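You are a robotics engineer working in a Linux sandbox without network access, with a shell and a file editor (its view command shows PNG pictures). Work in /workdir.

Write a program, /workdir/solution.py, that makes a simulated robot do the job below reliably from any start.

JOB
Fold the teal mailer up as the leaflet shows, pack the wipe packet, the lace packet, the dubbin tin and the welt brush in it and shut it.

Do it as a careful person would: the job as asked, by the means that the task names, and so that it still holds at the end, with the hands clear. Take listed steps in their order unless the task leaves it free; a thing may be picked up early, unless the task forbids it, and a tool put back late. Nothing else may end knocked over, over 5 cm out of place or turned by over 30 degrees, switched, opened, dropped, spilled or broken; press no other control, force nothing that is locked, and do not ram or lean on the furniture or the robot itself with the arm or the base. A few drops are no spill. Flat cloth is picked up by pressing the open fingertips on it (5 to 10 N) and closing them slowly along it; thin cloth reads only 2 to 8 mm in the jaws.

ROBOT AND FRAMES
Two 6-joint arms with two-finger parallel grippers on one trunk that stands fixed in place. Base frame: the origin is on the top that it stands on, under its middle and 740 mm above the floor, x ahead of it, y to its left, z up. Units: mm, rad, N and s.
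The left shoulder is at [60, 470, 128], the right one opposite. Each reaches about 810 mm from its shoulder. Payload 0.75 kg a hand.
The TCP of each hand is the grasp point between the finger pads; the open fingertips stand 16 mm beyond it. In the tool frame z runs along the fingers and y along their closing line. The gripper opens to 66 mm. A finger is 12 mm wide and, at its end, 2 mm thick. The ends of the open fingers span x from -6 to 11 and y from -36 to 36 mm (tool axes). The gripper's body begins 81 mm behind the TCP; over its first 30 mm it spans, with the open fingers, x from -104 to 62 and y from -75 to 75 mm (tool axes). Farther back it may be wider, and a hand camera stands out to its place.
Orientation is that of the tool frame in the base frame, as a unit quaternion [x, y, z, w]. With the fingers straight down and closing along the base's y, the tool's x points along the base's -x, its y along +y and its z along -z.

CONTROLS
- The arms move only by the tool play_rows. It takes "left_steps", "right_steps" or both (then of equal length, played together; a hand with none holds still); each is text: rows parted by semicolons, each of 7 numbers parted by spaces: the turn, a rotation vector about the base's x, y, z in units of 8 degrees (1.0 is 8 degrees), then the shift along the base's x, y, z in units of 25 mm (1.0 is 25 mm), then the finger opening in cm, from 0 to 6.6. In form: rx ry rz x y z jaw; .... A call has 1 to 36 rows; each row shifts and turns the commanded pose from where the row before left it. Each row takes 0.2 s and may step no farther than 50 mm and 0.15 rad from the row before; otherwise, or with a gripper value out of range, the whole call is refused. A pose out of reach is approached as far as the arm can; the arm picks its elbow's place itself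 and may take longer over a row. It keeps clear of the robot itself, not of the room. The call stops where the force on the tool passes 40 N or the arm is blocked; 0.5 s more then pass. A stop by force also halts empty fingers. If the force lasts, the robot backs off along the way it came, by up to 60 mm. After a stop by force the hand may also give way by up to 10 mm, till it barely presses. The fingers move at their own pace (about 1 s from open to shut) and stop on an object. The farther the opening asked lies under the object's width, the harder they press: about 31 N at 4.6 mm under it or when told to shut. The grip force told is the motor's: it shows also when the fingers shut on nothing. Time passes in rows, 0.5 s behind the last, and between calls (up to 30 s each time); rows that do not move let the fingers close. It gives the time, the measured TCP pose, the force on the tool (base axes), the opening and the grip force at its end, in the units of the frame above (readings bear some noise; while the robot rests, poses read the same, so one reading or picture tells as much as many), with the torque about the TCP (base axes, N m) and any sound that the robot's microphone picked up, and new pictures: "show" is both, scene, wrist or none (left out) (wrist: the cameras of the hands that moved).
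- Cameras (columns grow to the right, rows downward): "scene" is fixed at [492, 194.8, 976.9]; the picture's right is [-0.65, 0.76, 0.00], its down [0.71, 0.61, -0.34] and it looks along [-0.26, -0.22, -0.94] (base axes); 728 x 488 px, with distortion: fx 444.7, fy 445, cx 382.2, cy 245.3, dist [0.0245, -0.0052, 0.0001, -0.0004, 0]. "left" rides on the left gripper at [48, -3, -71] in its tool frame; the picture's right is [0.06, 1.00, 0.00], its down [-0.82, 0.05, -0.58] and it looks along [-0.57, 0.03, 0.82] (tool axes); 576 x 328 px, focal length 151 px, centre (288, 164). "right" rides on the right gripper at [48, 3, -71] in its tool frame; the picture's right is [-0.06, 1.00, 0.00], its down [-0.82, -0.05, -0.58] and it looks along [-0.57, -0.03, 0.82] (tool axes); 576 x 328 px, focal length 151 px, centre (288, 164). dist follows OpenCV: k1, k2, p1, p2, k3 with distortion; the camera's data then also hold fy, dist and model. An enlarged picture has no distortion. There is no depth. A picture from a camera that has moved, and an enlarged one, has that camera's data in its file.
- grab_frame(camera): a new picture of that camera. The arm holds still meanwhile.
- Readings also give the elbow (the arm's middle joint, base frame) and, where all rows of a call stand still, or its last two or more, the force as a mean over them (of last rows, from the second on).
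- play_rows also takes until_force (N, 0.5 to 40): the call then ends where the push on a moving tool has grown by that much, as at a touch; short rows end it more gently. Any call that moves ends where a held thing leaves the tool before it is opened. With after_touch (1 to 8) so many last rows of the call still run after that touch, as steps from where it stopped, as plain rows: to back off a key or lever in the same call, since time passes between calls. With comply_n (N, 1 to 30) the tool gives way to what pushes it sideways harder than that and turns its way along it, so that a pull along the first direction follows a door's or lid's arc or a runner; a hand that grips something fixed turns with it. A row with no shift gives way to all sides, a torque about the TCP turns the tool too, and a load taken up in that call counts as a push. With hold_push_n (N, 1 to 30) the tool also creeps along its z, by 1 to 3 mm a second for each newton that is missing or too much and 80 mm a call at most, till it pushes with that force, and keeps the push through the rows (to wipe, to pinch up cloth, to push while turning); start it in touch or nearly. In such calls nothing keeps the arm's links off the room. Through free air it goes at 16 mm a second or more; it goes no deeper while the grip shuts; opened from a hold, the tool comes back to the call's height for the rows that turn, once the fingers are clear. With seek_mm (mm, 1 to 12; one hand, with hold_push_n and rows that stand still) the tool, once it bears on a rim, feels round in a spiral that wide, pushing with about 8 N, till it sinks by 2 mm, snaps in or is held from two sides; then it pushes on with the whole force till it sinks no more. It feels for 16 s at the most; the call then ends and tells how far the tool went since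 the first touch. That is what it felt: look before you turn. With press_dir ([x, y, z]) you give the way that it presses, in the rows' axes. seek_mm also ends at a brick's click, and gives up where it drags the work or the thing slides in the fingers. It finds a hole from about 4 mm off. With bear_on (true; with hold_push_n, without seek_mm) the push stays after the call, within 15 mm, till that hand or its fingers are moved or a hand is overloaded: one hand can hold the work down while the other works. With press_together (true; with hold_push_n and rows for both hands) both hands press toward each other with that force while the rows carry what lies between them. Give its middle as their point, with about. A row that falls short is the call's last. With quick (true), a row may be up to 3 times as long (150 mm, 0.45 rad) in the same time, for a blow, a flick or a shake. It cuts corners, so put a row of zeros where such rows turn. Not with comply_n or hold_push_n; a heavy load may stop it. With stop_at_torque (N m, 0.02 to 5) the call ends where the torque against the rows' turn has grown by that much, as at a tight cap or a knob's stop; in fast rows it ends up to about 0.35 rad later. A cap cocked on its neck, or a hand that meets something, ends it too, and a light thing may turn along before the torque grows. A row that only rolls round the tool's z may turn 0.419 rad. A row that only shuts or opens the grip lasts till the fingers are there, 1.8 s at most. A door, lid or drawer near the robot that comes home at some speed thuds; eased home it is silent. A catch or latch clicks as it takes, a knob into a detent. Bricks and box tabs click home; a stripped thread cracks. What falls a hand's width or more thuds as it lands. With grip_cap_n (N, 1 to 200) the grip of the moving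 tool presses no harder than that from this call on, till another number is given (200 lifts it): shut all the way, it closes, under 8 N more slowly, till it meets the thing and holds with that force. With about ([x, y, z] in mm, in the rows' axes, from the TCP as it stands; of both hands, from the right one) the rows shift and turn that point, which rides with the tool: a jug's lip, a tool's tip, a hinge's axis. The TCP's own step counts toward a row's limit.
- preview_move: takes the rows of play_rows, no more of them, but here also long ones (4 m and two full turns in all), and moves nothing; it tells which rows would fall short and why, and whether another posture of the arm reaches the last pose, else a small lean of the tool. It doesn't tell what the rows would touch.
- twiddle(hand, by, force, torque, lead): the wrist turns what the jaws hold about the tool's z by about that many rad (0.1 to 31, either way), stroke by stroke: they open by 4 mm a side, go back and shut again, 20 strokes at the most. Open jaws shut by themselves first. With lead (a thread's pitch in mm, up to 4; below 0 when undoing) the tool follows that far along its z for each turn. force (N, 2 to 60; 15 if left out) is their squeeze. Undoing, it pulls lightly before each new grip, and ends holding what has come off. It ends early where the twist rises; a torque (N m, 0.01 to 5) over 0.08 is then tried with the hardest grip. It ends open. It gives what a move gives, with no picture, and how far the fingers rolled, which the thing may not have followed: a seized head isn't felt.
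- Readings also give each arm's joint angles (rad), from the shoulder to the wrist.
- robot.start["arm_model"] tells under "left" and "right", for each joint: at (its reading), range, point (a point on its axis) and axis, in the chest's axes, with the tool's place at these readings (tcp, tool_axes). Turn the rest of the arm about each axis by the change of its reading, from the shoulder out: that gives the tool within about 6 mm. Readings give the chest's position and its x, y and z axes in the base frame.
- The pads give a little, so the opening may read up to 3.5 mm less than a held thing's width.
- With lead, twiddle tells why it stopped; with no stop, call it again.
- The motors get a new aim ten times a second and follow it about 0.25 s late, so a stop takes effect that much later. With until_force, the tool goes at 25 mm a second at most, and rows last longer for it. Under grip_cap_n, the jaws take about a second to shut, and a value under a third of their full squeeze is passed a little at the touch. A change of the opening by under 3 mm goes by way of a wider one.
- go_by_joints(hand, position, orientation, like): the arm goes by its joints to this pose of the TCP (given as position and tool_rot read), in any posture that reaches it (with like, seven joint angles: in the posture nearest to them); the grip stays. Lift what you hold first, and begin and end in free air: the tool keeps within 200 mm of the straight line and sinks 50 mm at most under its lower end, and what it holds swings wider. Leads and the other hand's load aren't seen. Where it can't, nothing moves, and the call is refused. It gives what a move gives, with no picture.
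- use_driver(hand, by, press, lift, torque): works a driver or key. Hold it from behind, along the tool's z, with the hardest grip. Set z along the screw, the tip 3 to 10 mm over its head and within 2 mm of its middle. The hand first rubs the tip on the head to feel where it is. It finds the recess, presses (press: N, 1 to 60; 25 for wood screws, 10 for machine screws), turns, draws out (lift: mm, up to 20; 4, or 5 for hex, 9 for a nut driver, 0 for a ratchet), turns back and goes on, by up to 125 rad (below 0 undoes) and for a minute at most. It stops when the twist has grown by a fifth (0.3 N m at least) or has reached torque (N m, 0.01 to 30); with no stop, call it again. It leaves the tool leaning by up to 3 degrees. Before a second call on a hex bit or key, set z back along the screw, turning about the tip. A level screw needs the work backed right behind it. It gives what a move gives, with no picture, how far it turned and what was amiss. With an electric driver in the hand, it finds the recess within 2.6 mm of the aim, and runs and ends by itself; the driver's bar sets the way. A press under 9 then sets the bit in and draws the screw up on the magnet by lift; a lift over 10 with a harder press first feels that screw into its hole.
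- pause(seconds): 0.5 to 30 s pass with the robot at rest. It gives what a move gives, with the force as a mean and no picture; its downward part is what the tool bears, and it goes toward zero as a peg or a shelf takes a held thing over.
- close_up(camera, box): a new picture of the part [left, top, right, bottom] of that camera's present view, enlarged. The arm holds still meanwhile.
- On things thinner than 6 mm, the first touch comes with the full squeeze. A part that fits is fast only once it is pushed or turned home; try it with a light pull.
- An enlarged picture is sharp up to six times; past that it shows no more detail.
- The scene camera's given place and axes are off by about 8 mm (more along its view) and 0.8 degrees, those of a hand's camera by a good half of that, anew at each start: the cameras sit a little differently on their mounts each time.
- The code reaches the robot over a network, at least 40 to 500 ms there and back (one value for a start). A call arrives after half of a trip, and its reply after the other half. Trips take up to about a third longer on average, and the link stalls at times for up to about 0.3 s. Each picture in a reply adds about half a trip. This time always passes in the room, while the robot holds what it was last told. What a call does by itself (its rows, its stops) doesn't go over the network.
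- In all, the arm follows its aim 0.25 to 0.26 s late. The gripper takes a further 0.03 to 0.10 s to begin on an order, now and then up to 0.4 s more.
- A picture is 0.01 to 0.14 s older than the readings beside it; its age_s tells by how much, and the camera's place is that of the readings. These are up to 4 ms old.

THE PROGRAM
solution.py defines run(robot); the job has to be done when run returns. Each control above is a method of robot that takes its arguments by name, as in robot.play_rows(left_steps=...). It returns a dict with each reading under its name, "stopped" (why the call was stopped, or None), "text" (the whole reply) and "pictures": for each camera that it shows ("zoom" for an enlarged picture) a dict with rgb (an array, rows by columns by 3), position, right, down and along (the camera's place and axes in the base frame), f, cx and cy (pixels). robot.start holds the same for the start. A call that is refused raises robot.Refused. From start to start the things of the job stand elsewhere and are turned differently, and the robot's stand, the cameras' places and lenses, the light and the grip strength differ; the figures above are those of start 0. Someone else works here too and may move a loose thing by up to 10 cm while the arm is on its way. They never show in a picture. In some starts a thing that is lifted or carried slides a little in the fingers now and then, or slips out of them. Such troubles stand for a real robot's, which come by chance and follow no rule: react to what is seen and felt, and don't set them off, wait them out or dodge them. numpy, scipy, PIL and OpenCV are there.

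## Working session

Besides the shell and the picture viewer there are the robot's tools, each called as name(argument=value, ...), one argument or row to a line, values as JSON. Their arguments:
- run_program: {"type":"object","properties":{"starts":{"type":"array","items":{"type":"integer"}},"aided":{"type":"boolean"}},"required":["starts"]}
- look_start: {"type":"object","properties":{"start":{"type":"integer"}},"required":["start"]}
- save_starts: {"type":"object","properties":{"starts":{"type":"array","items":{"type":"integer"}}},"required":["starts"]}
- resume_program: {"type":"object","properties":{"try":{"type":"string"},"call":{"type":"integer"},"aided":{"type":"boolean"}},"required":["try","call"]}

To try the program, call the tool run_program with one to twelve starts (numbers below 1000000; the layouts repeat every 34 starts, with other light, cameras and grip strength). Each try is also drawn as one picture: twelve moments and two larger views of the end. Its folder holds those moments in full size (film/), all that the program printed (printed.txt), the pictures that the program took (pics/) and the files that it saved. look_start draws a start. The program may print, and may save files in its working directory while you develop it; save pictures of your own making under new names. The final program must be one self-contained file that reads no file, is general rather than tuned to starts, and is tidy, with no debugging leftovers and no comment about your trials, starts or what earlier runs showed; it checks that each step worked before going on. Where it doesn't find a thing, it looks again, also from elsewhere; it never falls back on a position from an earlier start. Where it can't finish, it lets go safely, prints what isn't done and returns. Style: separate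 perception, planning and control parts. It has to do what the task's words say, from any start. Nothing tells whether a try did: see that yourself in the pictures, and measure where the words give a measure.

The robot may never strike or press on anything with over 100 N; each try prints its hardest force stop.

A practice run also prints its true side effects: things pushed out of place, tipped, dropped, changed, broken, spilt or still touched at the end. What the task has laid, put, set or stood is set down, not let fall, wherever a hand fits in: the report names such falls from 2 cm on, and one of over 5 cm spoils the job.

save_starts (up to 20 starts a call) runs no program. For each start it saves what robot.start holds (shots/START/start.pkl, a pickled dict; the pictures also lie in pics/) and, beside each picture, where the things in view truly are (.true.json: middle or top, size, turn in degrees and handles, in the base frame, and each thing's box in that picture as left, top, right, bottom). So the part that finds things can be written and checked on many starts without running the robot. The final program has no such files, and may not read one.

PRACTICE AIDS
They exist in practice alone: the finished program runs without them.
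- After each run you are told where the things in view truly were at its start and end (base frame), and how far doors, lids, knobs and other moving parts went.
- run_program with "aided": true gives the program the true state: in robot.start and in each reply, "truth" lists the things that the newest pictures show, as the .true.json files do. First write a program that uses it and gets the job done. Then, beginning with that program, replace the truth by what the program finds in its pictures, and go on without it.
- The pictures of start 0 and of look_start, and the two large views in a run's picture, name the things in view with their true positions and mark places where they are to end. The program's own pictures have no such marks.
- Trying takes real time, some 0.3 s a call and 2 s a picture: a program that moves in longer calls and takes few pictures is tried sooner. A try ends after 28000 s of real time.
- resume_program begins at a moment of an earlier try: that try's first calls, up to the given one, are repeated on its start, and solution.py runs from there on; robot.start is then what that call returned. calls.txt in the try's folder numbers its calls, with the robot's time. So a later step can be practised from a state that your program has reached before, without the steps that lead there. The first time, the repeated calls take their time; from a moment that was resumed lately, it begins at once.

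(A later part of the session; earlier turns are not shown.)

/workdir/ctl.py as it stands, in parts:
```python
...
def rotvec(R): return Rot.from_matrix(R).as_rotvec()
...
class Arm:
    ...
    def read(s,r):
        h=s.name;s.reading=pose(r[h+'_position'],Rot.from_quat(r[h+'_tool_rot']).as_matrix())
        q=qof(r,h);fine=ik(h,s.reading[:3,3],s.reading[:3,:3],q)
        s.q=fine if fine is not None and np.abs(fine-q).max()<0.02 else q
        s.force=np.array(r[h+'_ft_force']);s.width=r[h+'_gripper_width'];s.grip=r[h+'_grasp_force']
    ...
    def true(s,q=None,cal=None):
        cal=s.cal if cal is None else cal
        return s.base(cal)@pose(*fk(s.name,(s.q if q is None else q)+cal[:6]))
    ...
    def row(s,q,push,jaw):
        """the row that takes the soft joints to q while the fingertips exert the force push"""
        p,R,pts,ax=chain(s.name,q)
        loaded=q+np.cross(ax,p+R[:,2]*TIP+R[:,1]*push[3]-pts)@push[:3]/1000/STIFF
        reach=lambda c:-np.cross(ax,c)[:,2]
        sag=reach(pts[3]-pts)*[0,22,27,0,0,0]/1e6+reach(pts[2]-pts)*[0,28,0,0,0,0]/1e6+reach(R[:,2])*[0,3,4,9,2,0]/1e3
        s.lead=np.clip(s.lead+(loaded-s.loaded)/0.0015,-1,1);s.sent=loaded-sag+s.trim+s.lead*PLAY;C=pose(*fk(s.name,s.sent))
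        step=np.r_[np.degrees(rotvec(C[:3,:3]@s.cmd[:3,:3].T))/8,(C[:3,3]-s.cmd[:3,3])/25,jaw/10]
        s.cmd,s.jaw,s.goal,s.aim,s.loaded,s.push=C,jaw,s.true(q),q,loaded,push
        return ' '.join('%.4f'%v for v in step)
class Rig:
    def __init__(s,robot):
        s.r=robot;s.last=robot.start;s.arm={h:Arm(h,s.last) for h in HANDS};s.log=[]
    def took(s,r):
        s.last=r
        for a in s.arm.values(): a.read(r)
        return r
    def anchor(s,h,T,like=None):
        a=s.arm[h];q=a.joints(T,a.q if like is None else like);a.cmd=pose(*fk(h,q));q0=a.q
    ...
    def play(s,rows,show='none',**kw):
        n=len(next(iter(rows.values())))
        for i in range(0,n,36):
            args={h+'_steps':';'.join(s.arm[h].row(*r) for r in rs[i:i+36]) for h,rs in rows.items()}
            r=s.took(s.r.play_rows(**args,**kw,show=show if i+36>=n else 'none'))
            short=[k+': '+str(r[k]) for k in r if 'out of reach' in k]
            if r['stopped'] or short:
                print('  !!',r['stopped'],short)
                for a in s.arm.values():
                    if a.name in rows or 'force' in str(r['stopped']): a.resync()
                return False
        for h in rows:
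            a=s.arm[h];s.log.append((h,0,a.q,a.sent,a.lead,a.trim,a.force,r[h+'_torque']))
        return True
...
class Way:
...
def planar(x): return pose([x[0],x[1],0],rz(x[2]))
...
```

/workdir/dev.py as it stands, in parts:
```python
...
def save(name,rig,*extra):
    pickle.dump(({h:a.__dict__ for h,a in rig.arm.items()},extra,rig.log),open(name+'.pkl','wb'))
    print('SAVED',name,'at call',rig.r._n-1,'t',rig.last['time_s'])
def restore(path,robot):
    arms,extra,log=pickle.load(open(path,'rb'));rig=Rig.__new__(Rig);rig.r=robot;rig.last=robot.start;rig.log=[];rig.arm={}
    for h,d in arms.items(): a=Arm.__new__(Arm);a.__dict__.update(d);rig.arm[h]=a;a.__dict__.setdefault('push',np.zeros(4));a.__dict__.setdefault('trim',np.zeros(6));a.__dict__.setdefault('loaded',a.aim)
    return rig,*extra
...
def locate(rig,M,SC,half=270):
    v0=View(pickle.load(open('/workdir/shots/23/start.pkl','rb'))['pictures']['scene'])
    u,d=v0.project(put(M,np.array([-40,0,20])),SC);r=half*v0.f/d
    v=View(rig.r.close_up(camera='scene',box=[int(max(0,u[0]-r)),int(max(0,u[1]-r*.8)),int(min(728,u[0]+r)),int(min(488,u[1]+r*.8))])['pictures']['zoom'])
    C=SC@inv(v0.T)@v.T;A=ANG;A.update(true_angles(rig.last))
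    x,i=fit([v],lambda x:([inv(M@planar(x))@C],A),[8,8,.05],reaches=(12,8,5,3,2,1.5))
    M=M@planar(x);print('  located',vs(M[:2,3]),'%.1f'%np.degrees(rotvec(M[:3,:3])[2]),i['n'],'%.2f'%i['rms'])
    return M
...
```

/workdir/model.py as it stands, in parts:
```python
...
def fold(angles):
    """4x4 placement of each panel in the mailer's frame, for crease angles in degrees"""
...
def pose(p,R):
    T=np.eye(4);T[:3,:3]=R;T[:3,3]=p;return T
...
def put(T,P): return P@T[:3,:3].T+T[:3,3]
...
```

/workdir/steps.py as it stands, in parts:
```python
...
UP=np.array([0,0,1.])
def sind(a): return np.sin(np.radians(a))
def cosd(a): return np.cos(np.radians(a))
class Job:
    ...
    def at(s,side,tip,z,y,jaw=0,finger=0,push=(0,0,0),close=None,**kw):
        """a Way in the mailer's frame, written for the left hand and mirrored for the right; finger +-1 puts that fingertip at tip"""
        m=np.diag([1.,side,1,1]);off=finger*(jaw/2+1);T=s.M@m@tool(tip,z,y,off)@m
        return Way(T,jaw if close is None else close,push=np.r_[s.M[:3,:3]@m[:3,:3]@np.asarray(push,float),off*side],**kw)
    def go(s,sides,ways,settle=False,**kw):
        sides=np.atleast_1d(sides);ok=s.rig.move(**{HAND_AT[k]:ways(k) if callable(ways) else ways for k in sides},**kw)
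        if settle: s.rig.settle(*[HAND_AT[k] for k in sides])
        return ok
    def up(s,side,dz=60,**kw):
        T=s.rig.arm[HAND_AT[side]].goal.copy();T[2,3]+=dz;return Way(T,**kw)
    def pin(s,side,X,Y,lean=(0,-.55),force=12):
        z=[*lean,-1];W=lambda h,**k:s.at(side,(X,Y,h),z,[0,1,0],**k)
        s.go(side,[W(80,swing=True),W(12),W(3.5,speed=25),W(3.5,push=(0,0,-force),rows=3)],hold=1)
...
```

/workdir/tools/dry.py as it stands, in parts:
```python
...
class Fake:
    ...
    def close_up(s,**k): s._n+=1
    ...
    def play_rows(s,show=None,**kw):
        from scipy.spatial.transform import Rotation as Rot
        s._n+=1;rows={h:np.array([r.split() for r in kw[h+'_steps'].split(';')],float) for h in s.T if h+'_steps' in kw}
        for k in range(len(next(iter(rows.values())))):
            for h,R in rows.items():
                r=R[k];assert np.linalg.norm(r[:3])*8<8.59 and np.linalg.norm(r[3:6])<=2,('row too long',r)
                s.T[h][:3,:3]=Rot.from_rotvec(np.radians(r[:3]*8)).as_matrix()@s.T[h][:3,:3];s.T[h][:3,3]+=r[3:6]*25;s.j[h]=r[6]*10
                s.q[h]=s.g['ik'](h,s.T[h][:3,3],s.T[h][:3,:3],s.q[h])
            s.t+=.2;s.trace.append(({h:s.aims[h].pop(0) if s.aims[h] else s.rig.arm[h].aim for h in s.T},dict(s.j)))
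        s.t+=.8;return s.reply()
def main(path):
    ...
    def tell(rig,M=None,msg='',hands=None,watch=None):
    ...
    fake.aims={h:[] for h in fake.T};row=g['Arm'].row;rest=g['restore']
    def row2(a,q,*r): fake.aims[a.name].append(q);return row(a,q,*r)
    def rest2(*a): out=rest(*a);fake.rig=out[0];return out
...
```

```bash
cd /workdir && ./lg
```

```text
runs/021_start23
ready #1 l(113.7 50.7 32.4) e(-0.2 -0.2 -0.0) F(1.7 -0.5 2.2) w66.0 r(62.7 -304.7 172.3) e(0.5 -1.0 2.3) F(0.2 0.5 -1.0) w66.3 | (228.0 7.0 2.0) 88.0 0 
nip #8 l(113.1 51.1 30.3) e(-0.9 0.2 -2.2) F(0.7 0.0 3.2) w65.5 r(87.5 -66.2 1.6) e(-2.8 -1.1 -0.2) F(-1.6 -2.5 22.2) w63.9 | (228.0 7.0 2.0) 88.0 0 
rolled #9 l(113.1 51.1 30.3) e(-0.9 0.2 -2.2) F(0.8 1.2 2.4) w65.5 r(87.4 -66.1 4.9) e(-2.8 -1.1 -0.2) F(1.9 2.6 13.8) w63.9 | (228.0 7.0 2.0) 88.0 0 front=6
under #10 l(106.0 53.4 30.7) e(6.9 2.7 -1.0) F(8.6 -3.0 -0.7) w66.1 r(87.4 -66.1 4.9) e(-2.8 -1.1 -0.2) F(0.5 2.5 12.2) w63.9 | (228.0 6.0 2.0) 88.0 0 front=6
off #13 l(99.0 49.4 31.0) e(0.1 -1.4 -0.7) F(4.2 -3.1 -1.1) w66.1 r(87.9 -62.6 74.8) e(-2.2 2.4 -0.3) F(0.4 1.3 -2.0) w66.0 | (220.0 4.0 3.0) 89.0 1 bear-=1 front=2
pin #14 l(98.6 49.5 31.4) e(-0.3 -1.4 -0.3) F(3.1 -1.6 -3.0) w66.1 r(3.1 -19.8 5.2) e(-1.6 0.1 1.8) F(3.8 4.0 30.5) w49.7 | (220.0 3.0 2.0) 89.0 0 bear-=1 front=5
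SAVED pin at call 14 t 68.1
arc 8 #15 l(98.3 49.8 33.5) e(-1.4 -1.1 -3.1) F(-0.6 1.0 -4.8) w66.1 r(3.1 -19.9 5.2) e(-1.6 0.0 1.8) F(3.6 3.8 28.5) w49.7 | (220.0 3.0 2.0) 89.0 0 bear-=1 front=7
arc 12 #16 l(98.2 50.0 34.7) e(-0.9 -0.9 -5.6) F(4.0 -4.3 -5.0) w66.1 r(3.0 -19.9 5.2) e(-1.7 0.0 1.8) F(3.4 3.8 28.8) w49.7 | (219.0 3.0 2.0) 89.0 0 bear-=1 front=8
arc 16 #17 l(97.8 50.1 37.1) e(-0.6 -0.8 -7.0) F(8.5 -6.1 -6.0) w66.1 r(3.0 -19.9 5.1) e(-1.7 0.0 1.7) F(3.4 3.9 29.0) w49.7 | (219.0 3.0 2.0) 89.0 0 bear-=1 front=10
arc 22 #18 l(96.6 50.7 41.0) e(-0.3 -0.2 -8.5) F(8.3 -6.2 -6.0) w66.1 r(2.9 -19.9 5.1) e(-1.8 0.0 1.7) F(2.9 3.4 28.7) w49.7 | (219.0 3.0 2.0) 89.0 0 bear-=1 front=14
arc 30 #19 l(94.2 50.9 48.0) e(0.3 -0.0 -8.4) F(7.6 -6.2 -5.5) w66.1 r(2.7 -19.9 5.1) e(-2.0 0.0 1.7) F(2.9 4.3 29.3) w49.7 | (219.0 3.0 2.0) 89.0 0 bear-=1 front=21
arc 40 #20 l(90.8 51.2 55.4) e(2.0 0.4 -9.0) F(7.4 -5.6 -5.9) w66.1 r(2.6 -19.9 5.1) e(-2.1 0.0 1.7) F(2.6 3.5 29.0) w49.7 | (219.0 3.0 2.0) 89.0 0 bear-=1 front=29
arc 34 #21 l(91.8 50.9 56.5) e(-0.2 0.1 -3.1) F(-4.6 3.7 -2.3) w66.1 r(2.5 -19.8 5.1) e(-2.1 0.1 1.8) F(3.1 4.8 29.2) w49.7 | (219.0 3.0 2.0) 89.0 0 bear-=1 front=29
arc 28 #22 l(94.3 51.2 52.9) e(-0.4 0.2 -1.7) F(-4.1 2.7 -1.1) w66.1 r(2.5 -19.9 5.1) e(-2.1 0.0 1.8) F(2.5 4.7 28.5) w49.7 | (219.0 3.0 2.0) 89.0 0 bear-=1 front=25
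arc 22 #23 l(97.5 51.5 49.3) e(0.6 0.6 -0.1) F(-4.8 3.2 -0.7) w66.1 r(2.5 -19.9 5.1) e(-2.1 0.0 1.8) F(3.0 5.5 27.9) w49.7 | (219.0 3.0 2.0) 89.0 0 bear-=1 front=21
arc 16 #24 l(100.7 51.9 44.7) e(2.2 1.0 0.8) F(-3.8 3.6 1.7) w66.1 r(2.5 -19.9 5.1) e(-2.1 0.0 1.8) F(3.6 4.5 28.3) w49.7 | (219.0 3.0 2.0) 89.0 0 bear-=1 front=12
```

```bash
cd /workdir
cat > e.py <<'EOF'
@quiet
def run(robot):
    rig,M,SC=restore('/workdir/runs/021_start23/pin.pkl',robot);J=Job(rig,M)
    psi=35;Y=[60]
    def S(X,h,el=28,f=(0,0,0),**k): return J.at(1,(X,Y[0],h),(-cosd(psi)*cosd(el),-sind(psi)*cosd(el),-sind(el)),-UP,66,1,push=f,**k)
    def A(a,r=54,f=0,**k): return S(59+r*cosd(a)+2.5*sind(a),1.5+r*sind(a)-2.5*cosd(a),f=(-f*sind(a),0,f*cosd(a)),el=np.interp(a,[80,160],[28,45]),**k)
    J.M=M=locate(rig,M@planar([-9,-4,.02]),SC);Y[0]=63
    J.go(1,[A(5,58),A(14,58,4.5),A(30,57,4.5),A(45,57,4.5)],speed=30);tell(rig,M,'45')
    J.go(1,[A(20,57),A(8,66)],speed=40);tell(rig,M,'off')
    H=lambda h,**k:J.at(-1,(-14,10,h),(0.4,0,-1),(0,1,0),50,**k)
    J.go(-1,[Way(),H(15),H(5.5,speed=25),H(5.5,push=(0,0,-24),rows=3)],hold=1);tell(rig,M,'pin')
    Y[0]=40
    J.go(1,[A(8,66),A(10,46)],speed=40,settle=True);tell(rig,M,'in')
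    for a0,a1 in ((20,45),(45,70),(70,95),(95,120),(120,140),(140,155),(155,168)):
        J.go(1,[A(a,46,6) for a in np.linspace(a0,a1,4)],speed=40);tell(rig,M,f'arc {a1}',watch=({'front':a1},['front']))
    J.go(1,[A(172,46,12,rows=2)],speed=40,hold=2);tell(rig,M,'press')
    robot.close_up(camera='scene',box=[330,150,560,320])
    J.go(1,[A(a,46,6*max(0,a-95)/75) for a in np.linspace(168,70,8)]+[A(60,70)],speed=50);tell(rig,M,'back')
    J.M=M=locate(rig,M,SC);save('front',rig,M,SC)
EOF
./mk runs/021_start23/pin.pkl
```

```text
45 t=3 gap 51 low 8 41 mast 137 l q4<1.6 q3,5=0.9,-0.6 r q4<1.0 q3,5=-0.4,1.6 
off t=5 gap 55 low 13 41 mast 137 l q4<1.6 q3,5=0.9,-0.6 r q4<1.0 q3,5=-0.4,1.6 Traceback (most recent call last):
  File "/workdir/tools/dry.py", line 70, in <module>
    if __name__=='__main__': main(sys.argv[1])
                             ~~~~^^^^^^^^^^^^^
  File "/workdir/tools/dry.py", line 69, in main
    g['run'].inner(fake)
    ~~~~~~~~~~~~~~^^^^^^
  File "<string>", line 432, in run
  File "<string>", line 340, in go
  File "<string>", line 263, in move
  File "<string>", line 268, in play
  File "/workdir/tools/dry.py", line 43, in play_rows
    r=R[k];assert np.linalg.norm(r[:3])*8<8.59 and np.linalg.norm(r[3:6])<=2,('row too long',r)
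                  ^^^^^^^^^^^^^^^^^^^^^^^^^^^^^^^^^^^^^^^^^^^^^^^^^^^^^^^^^^
AssertionError: ('row too long', array([ 0.7, -0.5,  0.2,  0.6,  0.8,  1.8,  5. ]))
```

```bash
cd /workdir && python3 - <<'EOF'
s=open('ctl.py').read()
a=s.index("        step=np.r_[np.degrees(rotvec(C[:3,:3]@s.cmd");b=s.index("class Rig:")
s=s[:a]+"""        s.jaw,s.goal,s.aim,s.loaded,s.push=jaw,s.true(q),q,loaded,push
        return C
    def step(s,C):
        return np.r_[np.degrees(rotvec(C[:3,:3]@s.cmd[:3,:3].T))/8,(C[:3,3]-s.cmd[:3,3])/25]
"""+s[b:]
a=s.index("        n=len(next(iter(rows.values())))");b=s.index("            short=[k")
s=s[:a]+"""        text={h:[] for h in rows}
        for row in zip(*rows.values()):
            steps={}
            for h,r in zip(rows,row): a=s.arm[h];C=a.row(*r);steps[h]=a.step(C);a.cmd=C
            parts=int(max(max(np.linalg.norm(d[:3])/1.05,np.linalg.norm(d[3:])/1.95) for d in steps.values()))+1
            for h,d in steps.items(): text[h]+=[' '.join('%.4f'%v for v in [*d/parts,s.arm[h].jaw/10])]*parts
        n=len(text[h])
        for i in range(0,n,36):
            args={h+'_steps':';'.join(t[i:i+36]) for h,t in text.items()}
            r=s.took(s.r.play_rows(**args,**kw,show=show if i+36>=n else 'none'))
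"""+s[b:]
open('ctl.py','w').write(s)
s=open('tools/dry.py').read()
s=s.replace("s.t+=.2;s.trace.append(({h:s.aims[h].pop(0) if s.aims[h] else s.rig.arm[h].aim for h in s.T},dict(s.j)))","s.t+=.2\n        while any(s.aims.values()): s.trace.append(tuple({h:v[i] for h,v in d.items()} for d in [{h:s.aims[h].pop(0) if s.aims[h] else (s.rig.arm[h].aim,s.rig.arm[h].jaw) for h in s.T}] for i in (0,1)))")
s=s.replace("fake.aims[a.name].append(q)","fake.aims[a.name].append((q,r[1]))")
open('tools/dry.py','w').write(s)
EOF
./mk runs/021_start23/pin.pkl
```

```text
45 t=3 gap 51 low 8 41 mast 137 l q4<1.6 q3,5=0.9,-0.6 r q4<1.0 q3,5=-0.4,1.6 
off t=5 gap 55 low 13 41 mast 137 l q4<1.6 q3,5=0.9,-0.6 r q4<1.0 q3,5=-0.4,1.6 
pin t=8 gap 82 low 13 41 mast 101 l q4<1.6 q3,5=0.9,-0.6 r q4<1.1 q3,5=-0.5,1.7 
in t=10 gap 82 low 12 42 mast 101 l q4<1.6 q3,5=0.9,-0.6 r q4<1.0 q3,5=-0.5,1.7 
arc 45 t=11 gap 58 low 20 42 mast 101 l q4<1.6 q3,5=1.0,-0.6 r q4<1.0 q3,5=-0.5,1.7 {'l:front': 0}
arc 70 t=13 gap 41 low 37 42 mast 101 l q4<1.6 q3,5=1.0,-0.6 r q4<1.0 q3,5=-0.5,1.7 {'l:front': 0}
arc 95 t=14 gap 22 low 49 42 mast 101 l q4<1.5 q3,5=0.9,-0.6 r q4<1.0 q3,5=-0.5,1.7 {'l:front': 0}
arc 120 t=16 gap 5 low 56 42 mast 101 l q4<1.5 q3,5=0.9,-0.5 r q4<1.0 q3,5=-0.5,1.7 {'l:front': 0}
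arc 140 t=18 gap 2 low 50 42 mast 101 l q4<1.4 q3,5=0.8,-0.5 r q4<1.0 q3,5=-0.5,1.7 {'l:front': 0}
arc 155 t=19 gap 1 low 43 42 mast 101 l q4<1.3 q3,5=0.8,-0.5 r q4<1.0 q3,5=-0.5,1.7 {'l:front': 0, 'r:front': 15}
arc 168 t=21 gap 1 low 34 42 mast 101 l q4<1.2 q3,5=0.8,-0.5 r q4<1.0 q3,5=-0.5,1.7 {'l:front': 0, 'r:front': 10}
press t=22 gap 1 low 31 42 mast 101 l q4<1.2 q3,5=0.8,-0.5 r q4<1.0 q3,5=-0.5,1.7 
back t=27 gap 1 low 34 42 mast 101 l q4<1.6 q3,5=1.0,-0.5 r q4<1.0 q3,5=-0.5,1.7 
```

```bash
cd /workdir && python3 - <<'EOF'
s=open('e.py').read()
s=s.replace("def S(X,h,el=28,f=(0,0,0),**k)","def S(X,h,el=28,f=(0,0,0),jaw=66,**k)").replace("-UP,66,1,push=f","-UP,jaw,1,push=f")
s=s.replace("el=np.interp(a,[80,160],[28,45]),","el=np.interp(a,[80,160],[28,48]),jaw=np.interp(a,[70,120],[66,0]),")
s=s.replace("A(a,46,6) for","A(a,46,6,rows=1) for").replace("A(a,46,6*max(0,a-95)/75) for a in np.linspace(168,70,8)]+[A(60,70)]","A(a,46,6*max(0,a-95)/75,rows=1) for a in np.linspace(168,70,8)]+[A(60,70)]")
open('e.py','w').write(s)
EOF
./mk runs/021_start23/pin.pkl | cut -c1-50
```

```text
45 t=3 gap 51 low 8 41 mast 137 l q4<1.6 q3,5=0.9,
off t=5 gap 55 low 13 41 mast 137 l q4<1.6 q3,5=0.
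pin t=8 gap 82 low 13 41 mast 101 l q4<1.6 q3,5=0.
in t=10 gap 82 low 12 42 mast 101 l q4<1.6 q3,5=0.
arc 45 t=11 gap 58 low 20 42 mast 101 l q4<1.6 q3,
arc 70 t=13 gap 41 low 37 42 mast 101 l q4<1.6 q3,
arc 95 t=14 gap 41 low 45 42 mast 101 l q4<1.5 q3,
arc 120 t=16 gap 33 low 38 42 mast 101 l q4<1.5 q3
arc 140 t=18 gap 17 low 38 42 mast 101 l q4<1.4 q3
arc 155 t=19 gap 15 low 37 42 mast 101 l q4<1.3 q3
arc 168 t=21 gap 15 low 29 42 mast 101 l q4<1.2 q3
press t=22 gap 19 low 26 42 mast 101 l q4<1.2 q3,5
back t=27 gap 15 low 29 42 mast 101 l q4<1.6 q3,5=
```

resume_program(
  try="021_start23",
  call=23,
  aided=true,
)

```text
start 23: the program ran to its end; ended at 105 s after 19 calls; force stops 0; side effects: kit mailer is still touched; picture: runs/022_start23/film.png
truly, at the start (base frame, mm): teal mailer middle [228.0, 7.0, 2.0], turned 88.0 degrees; wipe packet middle [173.0, 325.0, 9.0], turned 32.0 degrees; teal mailer inside top [224.0, 7.0, 3.0], turned 88.0 degrees; lace packet middle [69.0, 249.0, 9.0], turned -11.0 degrees; dubbin tin middle [171.0, -372.0, 9.0], turned -29.0 degrees; welt brush middle [247.0, -301.0, 10.0], turned 85.0 degrees; teal mailer left front ear middle [313.0, -117.0, 2.0], turned to -0.0 degrees (shut 90.0, open 0.0); teal mailer right front ear middle [320.0, 125.0, 2.0], turned to -0.0 degrees (shut 90.0, open 0.0); teal mailer left inner wall middle [222.0, -190.0, 2.0], turned to 0.0 degrees (shut 90.0, open 0.0); teal mailer front wall middle [317.0, 4.0, 2.0], turned to 0.0 degrees (shut 90.0, open 0.0); teal mailer left wall top middle [223.0, -156.0, 2.0], turned to 0.0 degrees (shut 90.0, open 0.0); teal mailer left outer wall middle [224.0, -122.0, 2.0], turned to -0.0 degrees (shut 90.0, open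 0.0); teal mailer right outer wall middle [232.0, 135.0, 2.0], turned to -0.0 degrees (shut 90.0, open 0.0); teal mailer right wall top middle [233.0, 169.0, 2.0], turned to 0.0 degrees (shut 90.0, open 0.0); teal mailer right inner wall middle [234.0, 203.0, 2.0], turned to 0.0 degrees (shut 90.0, open 0.0); teal mailer right back ear middle [143.0, 130.0, 2.0], turned to 0.0 degrees (shut 90.0, open 0.0)
truly, at the end (base frame, mm): teal mailer middle [219.0, 3.0, 2.0], turned 89.0 degrees; wipe packet middle [173.0, 325.0, 9.0], turned 32.0 degrees; teal mailer inside top [215.0, 3.0, 3.0], turned 89.0 degrees; lace packet middle [69.0, 249.0, 9.0], turned -11.0 degrees; dubbin tin middle [171.0, -372.0, 9.0], turned -29.0 degrees; welt brush middle [247.0, -301.0, 10.0], turned 85.0 degrees; teal mailer back wall middle [129.0, 5.0, 2.0], turned to 0.0 degrees (shut 90.0, open 0.0); teal mailer front wall middle [282.0, 2.0, 31.0], turned to 81.7 degrees (shut 90.0, open 0.0); teal mailer right front ear middle [301.0, 117.0, 28.0], turned to -40.6 degrees (shut 90.0, open 0.0); teal mailer left outer wall middle [216.0, -126.0, 2.0], turned to 0.1 degrees (shut 90.0, open 0.0); teal mailer left back ear middle [128.0, -116.0, 2.0], turned to 0.5 degrees (shut 90.0, open 0.0); teal mailer right outer wall middle [221.0, 132.0, 2.0], turned to 0.0 degrees (shut 90.0, open 0.0); teal mailer left front ear middle [297.0, -113.0, 28.0], turned to -40.9 degrees (shut 90.0, open 0.0); teal mailer right back ear middle [132.0, 126.0, 2.0], turned to 0.0 degrees (shut 90.0, open 0.0); teal mailer left wall top middle [216.0, -160.0, 2.0], turned to -0.0 degrees (shut 90.0, open 0.0); teal mailer lid middle [41.0, 6.0, 2.0], turned to 0.2 degrees (shut 90.0, open 0.0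)
truly, parts that move: teal mailer left front ear turns from 90 (shut) to 0 (open) degrees: -0 at the start, -78.9 to 0.1 on the way, -40.9 at the end; teal mailer right front ear turns from 90 (shut) to 0 (open) degrees: -0 at the start, -78.9 to -0 on the way, -40.6 at the end; teal mailer left inner wall turns from 90 (shut) to 0 (open) degrees: 0 at the start, 0 to 0 on the way, -0 at the end; teal mailer front wall turns from 90 (shut) to 0 (open) degrees: 0 at the start, 0 to 161.7 on the way, 81.7 at the end; teal mailer left wall top turns from 90 (shut) to 0 (open) degrees: 0 at the start, 0 to 0 on the way, -0 at the end; teal mailer left outer wall turns from 90 (shut) to 0 (open) degrees: -0 at the start, -0 to 0.4 on the way, 0.1 at the end; teal mailer right outer wall turns from 90 (shut) to 0 (open) degrees: -0 at the start, -0 to -0 on the way, 0 at the end; teal mailer right wall top turns from 90 (shut) to 0 (open) degrees: 0 at the start, 0 to 0 on the way, -0 at the end
```

```bash
cd /workdir && ./lg
```

```text
runs/022_start23
  located (218.7 2.5) -1.2 370 0.18
45 #2 l(89.7 53.8 67.7) e(1.8 0.1 -2.6) F(9.3 0.2 -4.9) w66.0 r(11.8 -17.0 5.1) e(-1.7 -0.3 1.8) F(3.7 4.5 29.3) w49.2 | (219.0 3.0 2.0) 89.0 0 front=47
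off #3 l(112.2 53.5 38.8) e(0.6 -0.4 0.6) F(-3.8 3.2 -0.3) w66.0 r(11.7 -17.1 5.1) e(-1.8 -0.3 1.8) F(2.6 4.5 29.8) w49.2 | (219.0 3.0 2.0) 89.0 0 front=21
pin #4 l(112.6 53.3 38.7) e(1.0 -0.5 0.5) F(-3.2 2.0 2.2) w66.0 r(-17.8 -11.4 5.2) e(-3.4 -1.4 -0.1) F(2.4 4.4 31.2) w49.7 | (219.0 3.0 2.0) 89.0 0 front=21
in #8 l(92.0 30.5 37.1) e(0.3 -0.4 0.1) F(4.8 -2.9 -1.1) w66.0 r(-17.7 -11.5 5.2) e(-3.3 -1.5 -0.1) F(3.0 1.8 30.4) w49.7 | (219.0 3.0 2.0) 89.0 0 front=21
arc 45 #9 l(73.8 28.3 62.9) e(-6.2 -2.5 0.3) F(8.8 -4.3 -6.7) w66.0 r(-17.8 -11.5 5.2) e(-3.4 -1.5 -0.1) F(2.5 3.3 30.1) w49.7 | (219.0 3.0 2.0) 89.0 0 front=58
arc 70 #10 l(51.2 25.7 75.0) e(-12.5 -5.3 0.9) F(8.6 -3.0 -3.2) w66.0 r(-17.9 -11.5 5.2) e(-3.4 -1.5 -0.1) F(2.4 3.0 30.7) w49.7 | (219.0 3.0 2.0) 89.0 0 front=92
arc 95 #11 l(31.5 27.7 63.0) e(-18.0 -7.4 0.4) F(6.7 -4.7 -0.6) w33.0 r(-18.0 -11.6 5.2) e(-3.5 -1.6 -0.1) F(1.7 3.1 30.3) w49.7 | (219.0 3.0 2.0) 89.0 0 front=119
arc 120 #12 l(12.6 31.6 45.6) e(-24.5 -8.7 2.0) F(2.4 -3.6 3.8) w0.0 r(-18.0 -11.6 5.2) e(-3.5 -1.6 -0.1) F(2.1 2.7 29.5) w49.7 | (218.0 3.0 2.0) 89.0 0 front=133
arc 140 #13 l(8.9 31.5 41.2) e(-15.8 -8.4 7.5) F(3.5 -7.1 6.7) w0.0 r(-18.0 -11.6 5.2) e(-3.5 -1.6 -0.1) F(3.2 1.9 30.0) w49.7 | (218.0 3.0 2.0) 89.0 0 front=138 fear+=-6 fear-=-6
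arc 155 #14 l(5.4 31.5 36.5) e(-12.2 -8.0 12.5) F(1.5 -1.3 13.4) w0.0 r(-18.0 -11.6 5.1) e(-3.5 -1.6 -0.2) F(3.1 2.8 30.5) w49.7 | (218.0 3.0 2.0) 89.0 0 front=144 fear+=-18 fear-=-18
arc 168 #15 l(1.6 31.5 30.4) e(-12.2 -8.1 16.1) F(-4.1 1.5 22.1) w0.0 r(-18.0 -11.6 5.1) e(-3.5 -1.6 -0.2) F(2.9 2.0 30.9) w49.7 | (218.0 3.0 2.0) 89.0 0 front=150 fear+=-37 fear-=-37
press #16 l(-3.7 31.6 19.7) e(-16.7 -8.2 8.7) F(-2.9 -3.3 24.3) w0.0 r(-18.0 -11.6 5.1) e(-3.5 -1.6 -0.2) F(2.9 2.0 29.6) w49.7 | (218.0 3.0 2.0) 89.0 0 front=162 fear+=-79 fear-=-79
back #18 l(85.8 33.0 95.7) e(2.7 2.3 4.8) F(-4.5 2.8 0.4) w65.5 r(-17.9 -11.7 5.2) e(-3.4 -1.7 -0.1) F(2.0 1.4 31.1) w49.7 | (219.0 3.0 2.0) 89.0 0 front=82 fear+=-41 fear-=-41
  located (218.2 2.3) -1.2 313 0.15
SAVED front at call 19 t 104.1
```

```bash
cd /workdir
cat >> steps.py <<'EOF'
def face(name,angles,X,Y):
    """a point on a panel's printed outside, and the normal that points away from it"""
    F=fold(angles)[name];return put(F,np.array([X,Y,0.])),-F[:3,2]
EOF
cat > e.py <<'EOF'
@quiet
def run(robot):
    rig,M,SC=restore('/workdir/runs/022_start23/front.pkl',robot);J=Job(rig,M)
    def W(e,s=44,f=0,dz=0,**k):
        p,n=face('front ear+',{'front':84,'front ear+':e},59+22,95+s)
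        return J.at(1,p+n*4+UP*dz,-UP-n*0.45-np.array([0,np.interp(e,[60,150],[0.1,.6]),0]),(0,1,0),push=-n*f,**k)
    J.go(1,[J.up(1,50),W(-60,dz=70,swing=True),W(-60)],settle=True);tell(rig,M,'behind',watch=({'front':82,'front ear+':-41},['front','front ear+']))
    for a0,a1 in ((-45,0),(0,45),(45,90),(90,135),(135,160),(160,178)):
        J.go(1,[W(a,f=1.2) for a in np.linspace(a0,a1,4)],speed=50);tell(rig,M,f'ear {a1}',watch=({'front':84,'front ear+':a1},['front']))
    J.go(1,[W(178,f=3,rows=2)],hold=2);tell(rig,M,'press')
    J.go(1,[W(a,f=1.2*max(0,a-90)/90) for a in np.linspace(170,60,8)]+[W(60,dz=60)],speed=60);tell(rig,M,'back')
    save('ear',rig,M,SC)
EOF
./mk runs/022_start23/front.pkl
```

```text
behind t=4 gap 27 low 54 42 mast 101 l q4<1.8 q3,5=-0.1,0.9 r q4<1.0 q3,5=-0.5,1.7 {'l:front ear+': 5}
ear 0 t=7 gap 64 low 54 42 mast 101 l q4<1.6 q3,5=0.3,0.6 r q4<1.0 q3,5=-0.5,1.7 
ear 45 t=9 gap 80 low 55 42 mast 101 l q4<1.3 q3,5=0.6,0.4 r q4<1.0 q3,5=-0.5,1.7 
ear 90 t=11 gap 46 low 55 42 mast 101 l q4<0.9 q3,5=0.9,0.0 r q4<1.0 q3,5=-0.5,1.7 
ear 135 t=13 gap 11 low 44 42 mast 101 l q4<0.4 q3,5=1.4,-0.4 r q4<1.0 q3,5=-0.5,1.7 
ear 160 t=15 gap 10 low 43 42 mast 101 l q4<0.1 q3,5=-0.6,1.5 r q4<1.0 q3,5=-0.5,1.7 {'l:front': 15}
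ear 178 t=17 gap 14 low 44 42 mast 101 l q4<0.2 q3,5=-0.6,1.5 r q4<1.0 q3,5=-0.5,1.7 {'l:front': 2}
press t=18 gap 16 low 45 42 mast 101 l q4<0.2 q3,5=-0.6,1.5 r q4<1.0 q3,5=-0.5,1.7 
back t=23 gap 10 low 43 42 mast 101 l q4<0.9 q3,5=0.5,0.5 r q4<1.0 q3,5=-0.5,1.7 
```

```bash
cd /workdir && sed -i 's/-UP-n\*0.45-np.array(\[0,np.interp(e,\[60,150\],\[0.1,.6\]),0\]),(0,1,0)/-UP-n*np.interp(e,[60,150],[.45,.3])-np.array([0,np.interp(e,[60,150],[0.1,.3]),0]),(-1,0,0)/' e.py && ./mk runs/022_start23/front.pkl | cut -c1-62,83-
```

```text
behind t=7 gap 27 low 53 42 mast 101 l q4<1.8 q3,5=-0.1,2.5 r  {'l:front ear+': 7}
ear 0 t=9 gap 50 low 53 42 mast 101 l q4<1.6 q3,5=0.3,2.1 r q4
ear 45 t=11 gap 86 low 54 42 mast 101 l q4<1.3 q3,5=0.6,1.9 r  
ear 90 t=13 gap 46 low 55 42 mast 101 l q4<0.9 q3,5=0.6,2.0 r  
ear 135 t=16 gap 14 low 57 42 mast 101 l q4<0.5 q3,5=-0.0,2.7 .7 
ear 160 t=17 gap 1 low 57 42 mast 101 l q4<0.5 q3,5=-0.2,2.9 r7 
ear 178 t=19 gap 1 low 57 42 mast 101 l q4<0.6 q3,5=-0.3,2.9 r7 {'l:front': 3}
press t=20 gap 3 low 58 42 mast 101 l q4<0.6 q3,5=-0.3,2.9 r q
back t=25 gap 1 low 57 42 mast 101 l q4<0.9 q3,5=0.5,2.0 r q4<
```

```bash
cd /workdir && cat > e.py <<'EOF'
@quiet
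def run(robot):
    rig,M,SC=restore('/workdir/runs/022_start23/front.pkl',robot);J=Job(rig,M)
    def H(r,jaw,a=86,**k): return J.at(-1,(59+r*cosd(a),45,1.5+r*sind(a)),(-cosd(a),-.3,-sind(a)),(-1,0,0),jaw,**k)
    J.go(1,[J.up(1,40),J.at(1,(90,170,110),-UP,(-1,0,0),swing=True)])
    J.go(-1,[J.up(-1,80),H(90,40,swing=True),H(40,40)]);J.go(-1,[H(40,0)],hold=1);J.go(-1,[H(40,0,push=(0,0,-12),rows=2)]);tell(rig,M,'hold')
    def W(e,s=44,f=0,dz=0,**k):
        p,n=face('front ear+',{'front':86,'front ear+':e},59+38,95+s)
        return J.at(1,p+n*6+UP*dz,-UP-n*.2,(-1,0,0),push=-n*f,**k)
    J.go(1,[W(-65,dz=50),W(-65)],settle=True);tell(rig,M,'behind',watch=({'front':82,'front ear+':-41},['front','front ear+']))
    for a0,a1 in ((-45,0),(0,45),(45,90),(90,135),(135,160),(160,178)):
        J.go(1,[W(a,f=1.2) for a in np.linspace(a0,a1,4)],speed=50);tell(rig,M,f'ear {a1}',watch=({'front':84,'front ear+':a1},['front']))
    J.go(1,[W(178,f=3,rows=2)],hold=2);tell(rig,M,'press')
    J.go(1,[W(a,f=1.2*max(0,a-90)/90) for a in np.linspace(170,60,8)]+[W(60,dz=60)],speed=60);tell(rig,M,'back')
    save('ear',rig,M,SC)
    J.go(-1,[H(40,0,rows=2),H(40,40)],hold=2);tell(rig,M,'let go')
EOF
./mk runs/022_start23/front.pkl | cut -c1-120
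```

```text
hold t=13 gap 26 low 86 42 mast 101 l q4<1.7 q3,5=-0.1,2.4 r q4<1.2 q3,5=0.2,2.4 
behind t=15 gap 52 low 78 80 mast 215 l q4<1.6 q3,5=-0.1,2.5 r q4<0.9 q3,5=0.2,2.4 {'l:front ear+': 11, 'r:front': 0}
ear 0 t=17 gap 61 low 78 80 mast 215 l q4<1.4 q3,5=0.1,2.3 r q4<0.9 q3,5=0.2,2.4 {'r:front': 0}
ear 45 t=20 gap 95 low 82 80 mast 215 l q4<1.2 q3,5=0.2,2.3 r q4<0.9 q3,5=0.2,2.4 {'r:front': 0}
ear 90 t=22 gap 84 low 83 80 mast 191 l q4<1.0 q3,5=0.1,2.5 r q4<0.9 q3,5=0.2,2.4 {'r:front': 0}
ear 135 t=24 gap 55 low 84 80 mast 167 l q4<0.9 q3,5=-0.2,2.8 r q4<0.9 q3,5=0.2,2.4 {'r:front': 0}
ear 160 t=26 gap 35 low 83 80 mast 166 l q4<1.0 q3,5=-0.2,2.8 r q4<0.9 q3,5=0.2,2.4 {'r:front': 0}
ear 178 t=27 gap 20 low 83 80 mast 168 l q4<1.1 q3,5=-0.3,2.8 r q4<0.9 q3,5=0.2,2.4 {'l:front': 6, 'r:front': 0}
press t=29 gap 20 low 83 80 mast 177 l q4<1.1 q3,5=-0.3,2.8 r q4<0.9 q3,5=0.2,2.4 
back t=34 gap 26 low 83 80 mast 166 l q4<1.1 q3,5=0.1,2.4 r q4<0.9 q3,5=0.2,2.4 
let go t=35 gap 106 low 144 79 mast 215 l q4<1.1 q3,5=0.1,2.4 r q4<0.9 q3,5=0.2,2.4 
```

resume_program(
  try="022_start23",
  call=42,
  aided=true,
)

```text
start 23: the program ran to its end; ended at 150 s after 18 calls; force stops 0; side effects: none; picture: runs/023_start23/film.png
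truly, at the start (base frame, mm): teal mailer middle [228.0, 7.0, 2.0], turned 88.0 degrees; wipe packet middle [173.0, 325.0, 9.0], turned 32.0 degrees; teal mailer inside top [224.0, 7.0, 3.0], turned 88.0 degrees; lace packet middle [69.0, 249.0, 9.0], turned -11.0 degrees; dubbin tin middle [171.0, -372.0, 9.0], turned -29.0 degrees; welt brush middle [247.0, -301.0, 10.0], turned 85.0 degrees; teal mailer left front ear middle [313.0, -117.0, 2.0], turned to -0.0 degrees (shut 90.0, open 0.0); teal mailer right front ear middle [320.0, 125.0, 2.0], turned to -0.0 degrees (shut 90.0, open 0.0); teal mailer left inner wall middle [222.0, -190.0, 2.0], turned to 0.0 degrees (shut 90.0, open 0.0); teal mailer front wall middle [317.0, 4.0, 2.0], turned to 0.0 degrees (shut 90.0, open 0.0); teal mailer left wall top middle [223.0, -156.0, 2.0], turned to 0.0 degrees (shut 90.0, open 0.0); teal mailer left outer wall middle [224.0, -122.0, 2.0], turned to -0.0 degrees (shut 90.0, open 0.0); teal mailer right outer wall middle [232.0, 135.0, 2.0], turned to -0.0 degrees (shut 90.0, open 0.0); teal mailer right wall top middle [233.0, 169.0, 2.0], turned to 0.0 degrees (shut 90.0, open 0.0); teal mailer right inner wall middle [234.0, 203.0, 2.0], turned to 0.0 degrees (shut 90.0, open 0.0); teal mailer right back ear middle [143.0, 130.0, 2.0], turned to 0.0 degrees (shut 90.0, open 0.0)
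truly, at the end (base frame, mm): teal mailer middle [217.0, -4.0, 2.0], turned 89.0 degrees; wipe packet middle [173.0, 325.0, 9.0], turned 32.0 degrees; teal mailer inside top [213.0, -3.0, 3.0], turned 89.0 degrees; lace packet middle [69.0, 249.0, 9.0], turned -11.0 degrees; dubbin tin middle [171.0, -372.0, 9.0], turned -29.0 degrees; welt brush middle [247.0, -301.0, 10.0], turned 85.0 degrees; teal mailer front wall middle [279.0, -5.0, 32.0], turned to 84.9 degrees (shut 90.0, open 0.0); teal mailer left front ear middle [293.0, -120.0, 29.0], turned to -41.0 degrees (shut 90.0, open 0.0); teal mailer right front ear middle [255.0, 87.0, 33.0], turned to 98.6 degrees (shut 90.0, open 0.0); teal mailer right outer wall middle [220.0, 125.0, 2.0], turned to 0.0 degrees (shut 90.0, open 0.0); teal mailer left outer wall middle [214.0, -133.0, 2.0], turned to 0.1 degrees (shut 90.0, open 0.0); teal mailer right wall top middle [221.0, 159.0, 2.0], turned to -0.0 degrees (shut 90.0, open 0.0); teal mailer right inner wall middle [221.0, 193.0, 2.0], turned to -0.0 degrees (shut 90.0, open 0.0); teal mailer left wall top middle [213.0, -166.0, 2.0], turned to -0.0 degrees (shut 90.0, open 0.0); teal mailer right back ear middle [131.0, 119.0, 2.0], turned to 0.0 degrees (shut 90.0, open 0.0); teal mailer back wall middle [127.0, -2.0, 2.0], turned to -0.0 degrees (shut 90.0, open 0.0)
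truly, parts that move: teal mailer left front ear turns from 90 (shut) to 0 (open) degrees: -0 at the start, -78.8 to 0.1 on the way, -41 at the end; teal mailer right front ear turns from 90 (shut) to 0 (open) degrees: -0 at the start, -78.8 to 172 on the way, 98.6 at the end; teal mailer left inner wall turns from 90 (shut) to 0 (open) degrees: 0 at the start, 0 to 0 on the way, -0 at the end; teal mailer front wall turns from 90 (shut) to 0 (open) degrees: 0 at the start, 0 to 161.8 on the way, 84.9 at the end; teal mailer left wall top turns from 90 (shut) to 0 (open) degrees: 0 at the start, 0 to 0 on the way, -0 at the end; teal mailer left outer wall turns from 90 (shut) to 0 (open) degrees: -0 at the start, -0 to 0.3 on the way, 0.1 at the end; teal mailer right outer wall turns from 90 (shut) to 0 (open) degrees: -0 at the start, -0 to 0.1 on the way, 0 at the end; teal mailer right wall top turns from 90 (shut) to 0 (open) degrees: 0 at the start, 0 to 0 on the way, -0 at the end
```

```bash
cd /workdir && ./lg
```

```text
runs/023_start23
hold #4 l(89.2 171.3 109.3) e(-0.8 1.2 -0.7) F(2.3 -3.1 -0.6) w0.0 r(60.6 -44.2 41.5) e(-1.2 0.8 0.1) F(1.0 4.1 16.3) w2.6 | (216.0 -2.0 2.0) 89.0 0 front=85 fear+=-41 fear-=-41
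behind #9 l(104.6 106.8 36.7) e(0.1 -0.0 0.2) F(0.2 -1.1 -2.8) w0.0 r(60.1 -44.2 41.5) e(-1.7 0.8 0.1) F(2.6 4.6 16.8) w2.6 | (216.0 -3.0 2.0) 89.0 0 front=86 fear+=-41 fear-=-41
ear 0 #10 l(65.7 136.1 38.4) e(-3.3 -2.8 -0.5) F(3.7 -3.9 -0.2) w0.0 r(59.9 -44.3 41.5) e(-1.9 0.7 0.1) F(1.6 3.6 16.9) w2.6 | (216.0 -3.0 2.0) 89.0 0 front=86 fear-=-41
ear 45 #11 l(34.4 129.8 42.5) e(-1.5 -1.6 1.3) F(5.1 -3.3 -0.5) w0.0 r(59.7 -44.7 41.4) e(-2.1 0.4 0.0) F(1.1 3.1 18.7) w2.6 | (216.0 -3.0 2.0) 89.0 0 front=86 fear+=43 fear-=-41
ear 90 #12 l(18.7 101.2 44.4) e(0.9 -1.2 1.9) F(-1.7 3.5 1.1) w0.0 r(59.5 -44.8 41.4) e(-2.3 0.3 0.0) F(0.8 4.7 16.9) w2.6 | (216.0 -3.0 2.0) 89.0 0 front=86 fear+=87 fear-=-41
ear 135 #13 l(29.0 70.0 43.9) e(3.6 0.9 1.9) F(-1.3 4.6 0.2) w0.0 r(59.5 -44.8 41.4) e(-2.3 0.3 0.0) F(1.6 4.6 16.4) w2.6 | (216.0 -3.0 2.0) 89.0 0 front=86 fear+=136 fear-=-41
ear 160 #14 l(44.1 58.7 43.4) e(4.4 2.6 2.4) F(-2.0 4.7 -0.2) w0.0 r(59.5 -44.9 41.4) e(-2.3 0.2 0.0) F(1.0 3.8 16.9) w2.6 | (216.0 -3.0 2.0) 89.0 0 front=86 fear+=163 fear-=-41
ear 178 #15 l(54.2 53.4 43.4) e(1.5 2.1 3.3) F(-4.8 7.8 3.5) w0.0 r(61.9 -46.2 41.3) e(0.1 -1.2 -0.1) F(2.1 2.8 15.8) w2.4 | (217.0 -4.0 2.0) 89.0 0 front=84 fear+=172 fear-=-41
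press #16 l(55.3 52.8 43.5) e(2.5 1.6 3.4) F(-6.4 4.4 1.1) w0.0 r(62.9 -46.5 41.1) e(1.0 -1.5 -0.3) F(2.1 2.8 14.9) w2.4 | (217.0 -4.0 2.0) 88.0 0 front=83 fear+=172 fear-=-41
back #17 l(28.4 124.3 101.8) e(1.0 0.8 0.0) F(0.7 -0.5 -1.8) w0.0 r(62.0 -46.7 41.1) e(0.2 -1.6 -0.3) F(1.4 1.7 19.1) w2.5 | (218.0 -4.0 2.0) 88.0 0 front=84 fear+=99 fear-=-41
SAVED ear at call 17 t 146.9
let go #18 l(28.6 123.9 103.1) e(1.2 0.4 1.3) F(0.5 -1.1 -2.2) w0.0 r(61.8 -42.1 45.0) e(-0.0 2.8 3.5) F(-0.5 -0.8 -1.6) w40.5 | (217.0 -4.0 2.0) 89.0 0 front=85 fear+=99 fear-=-41
```

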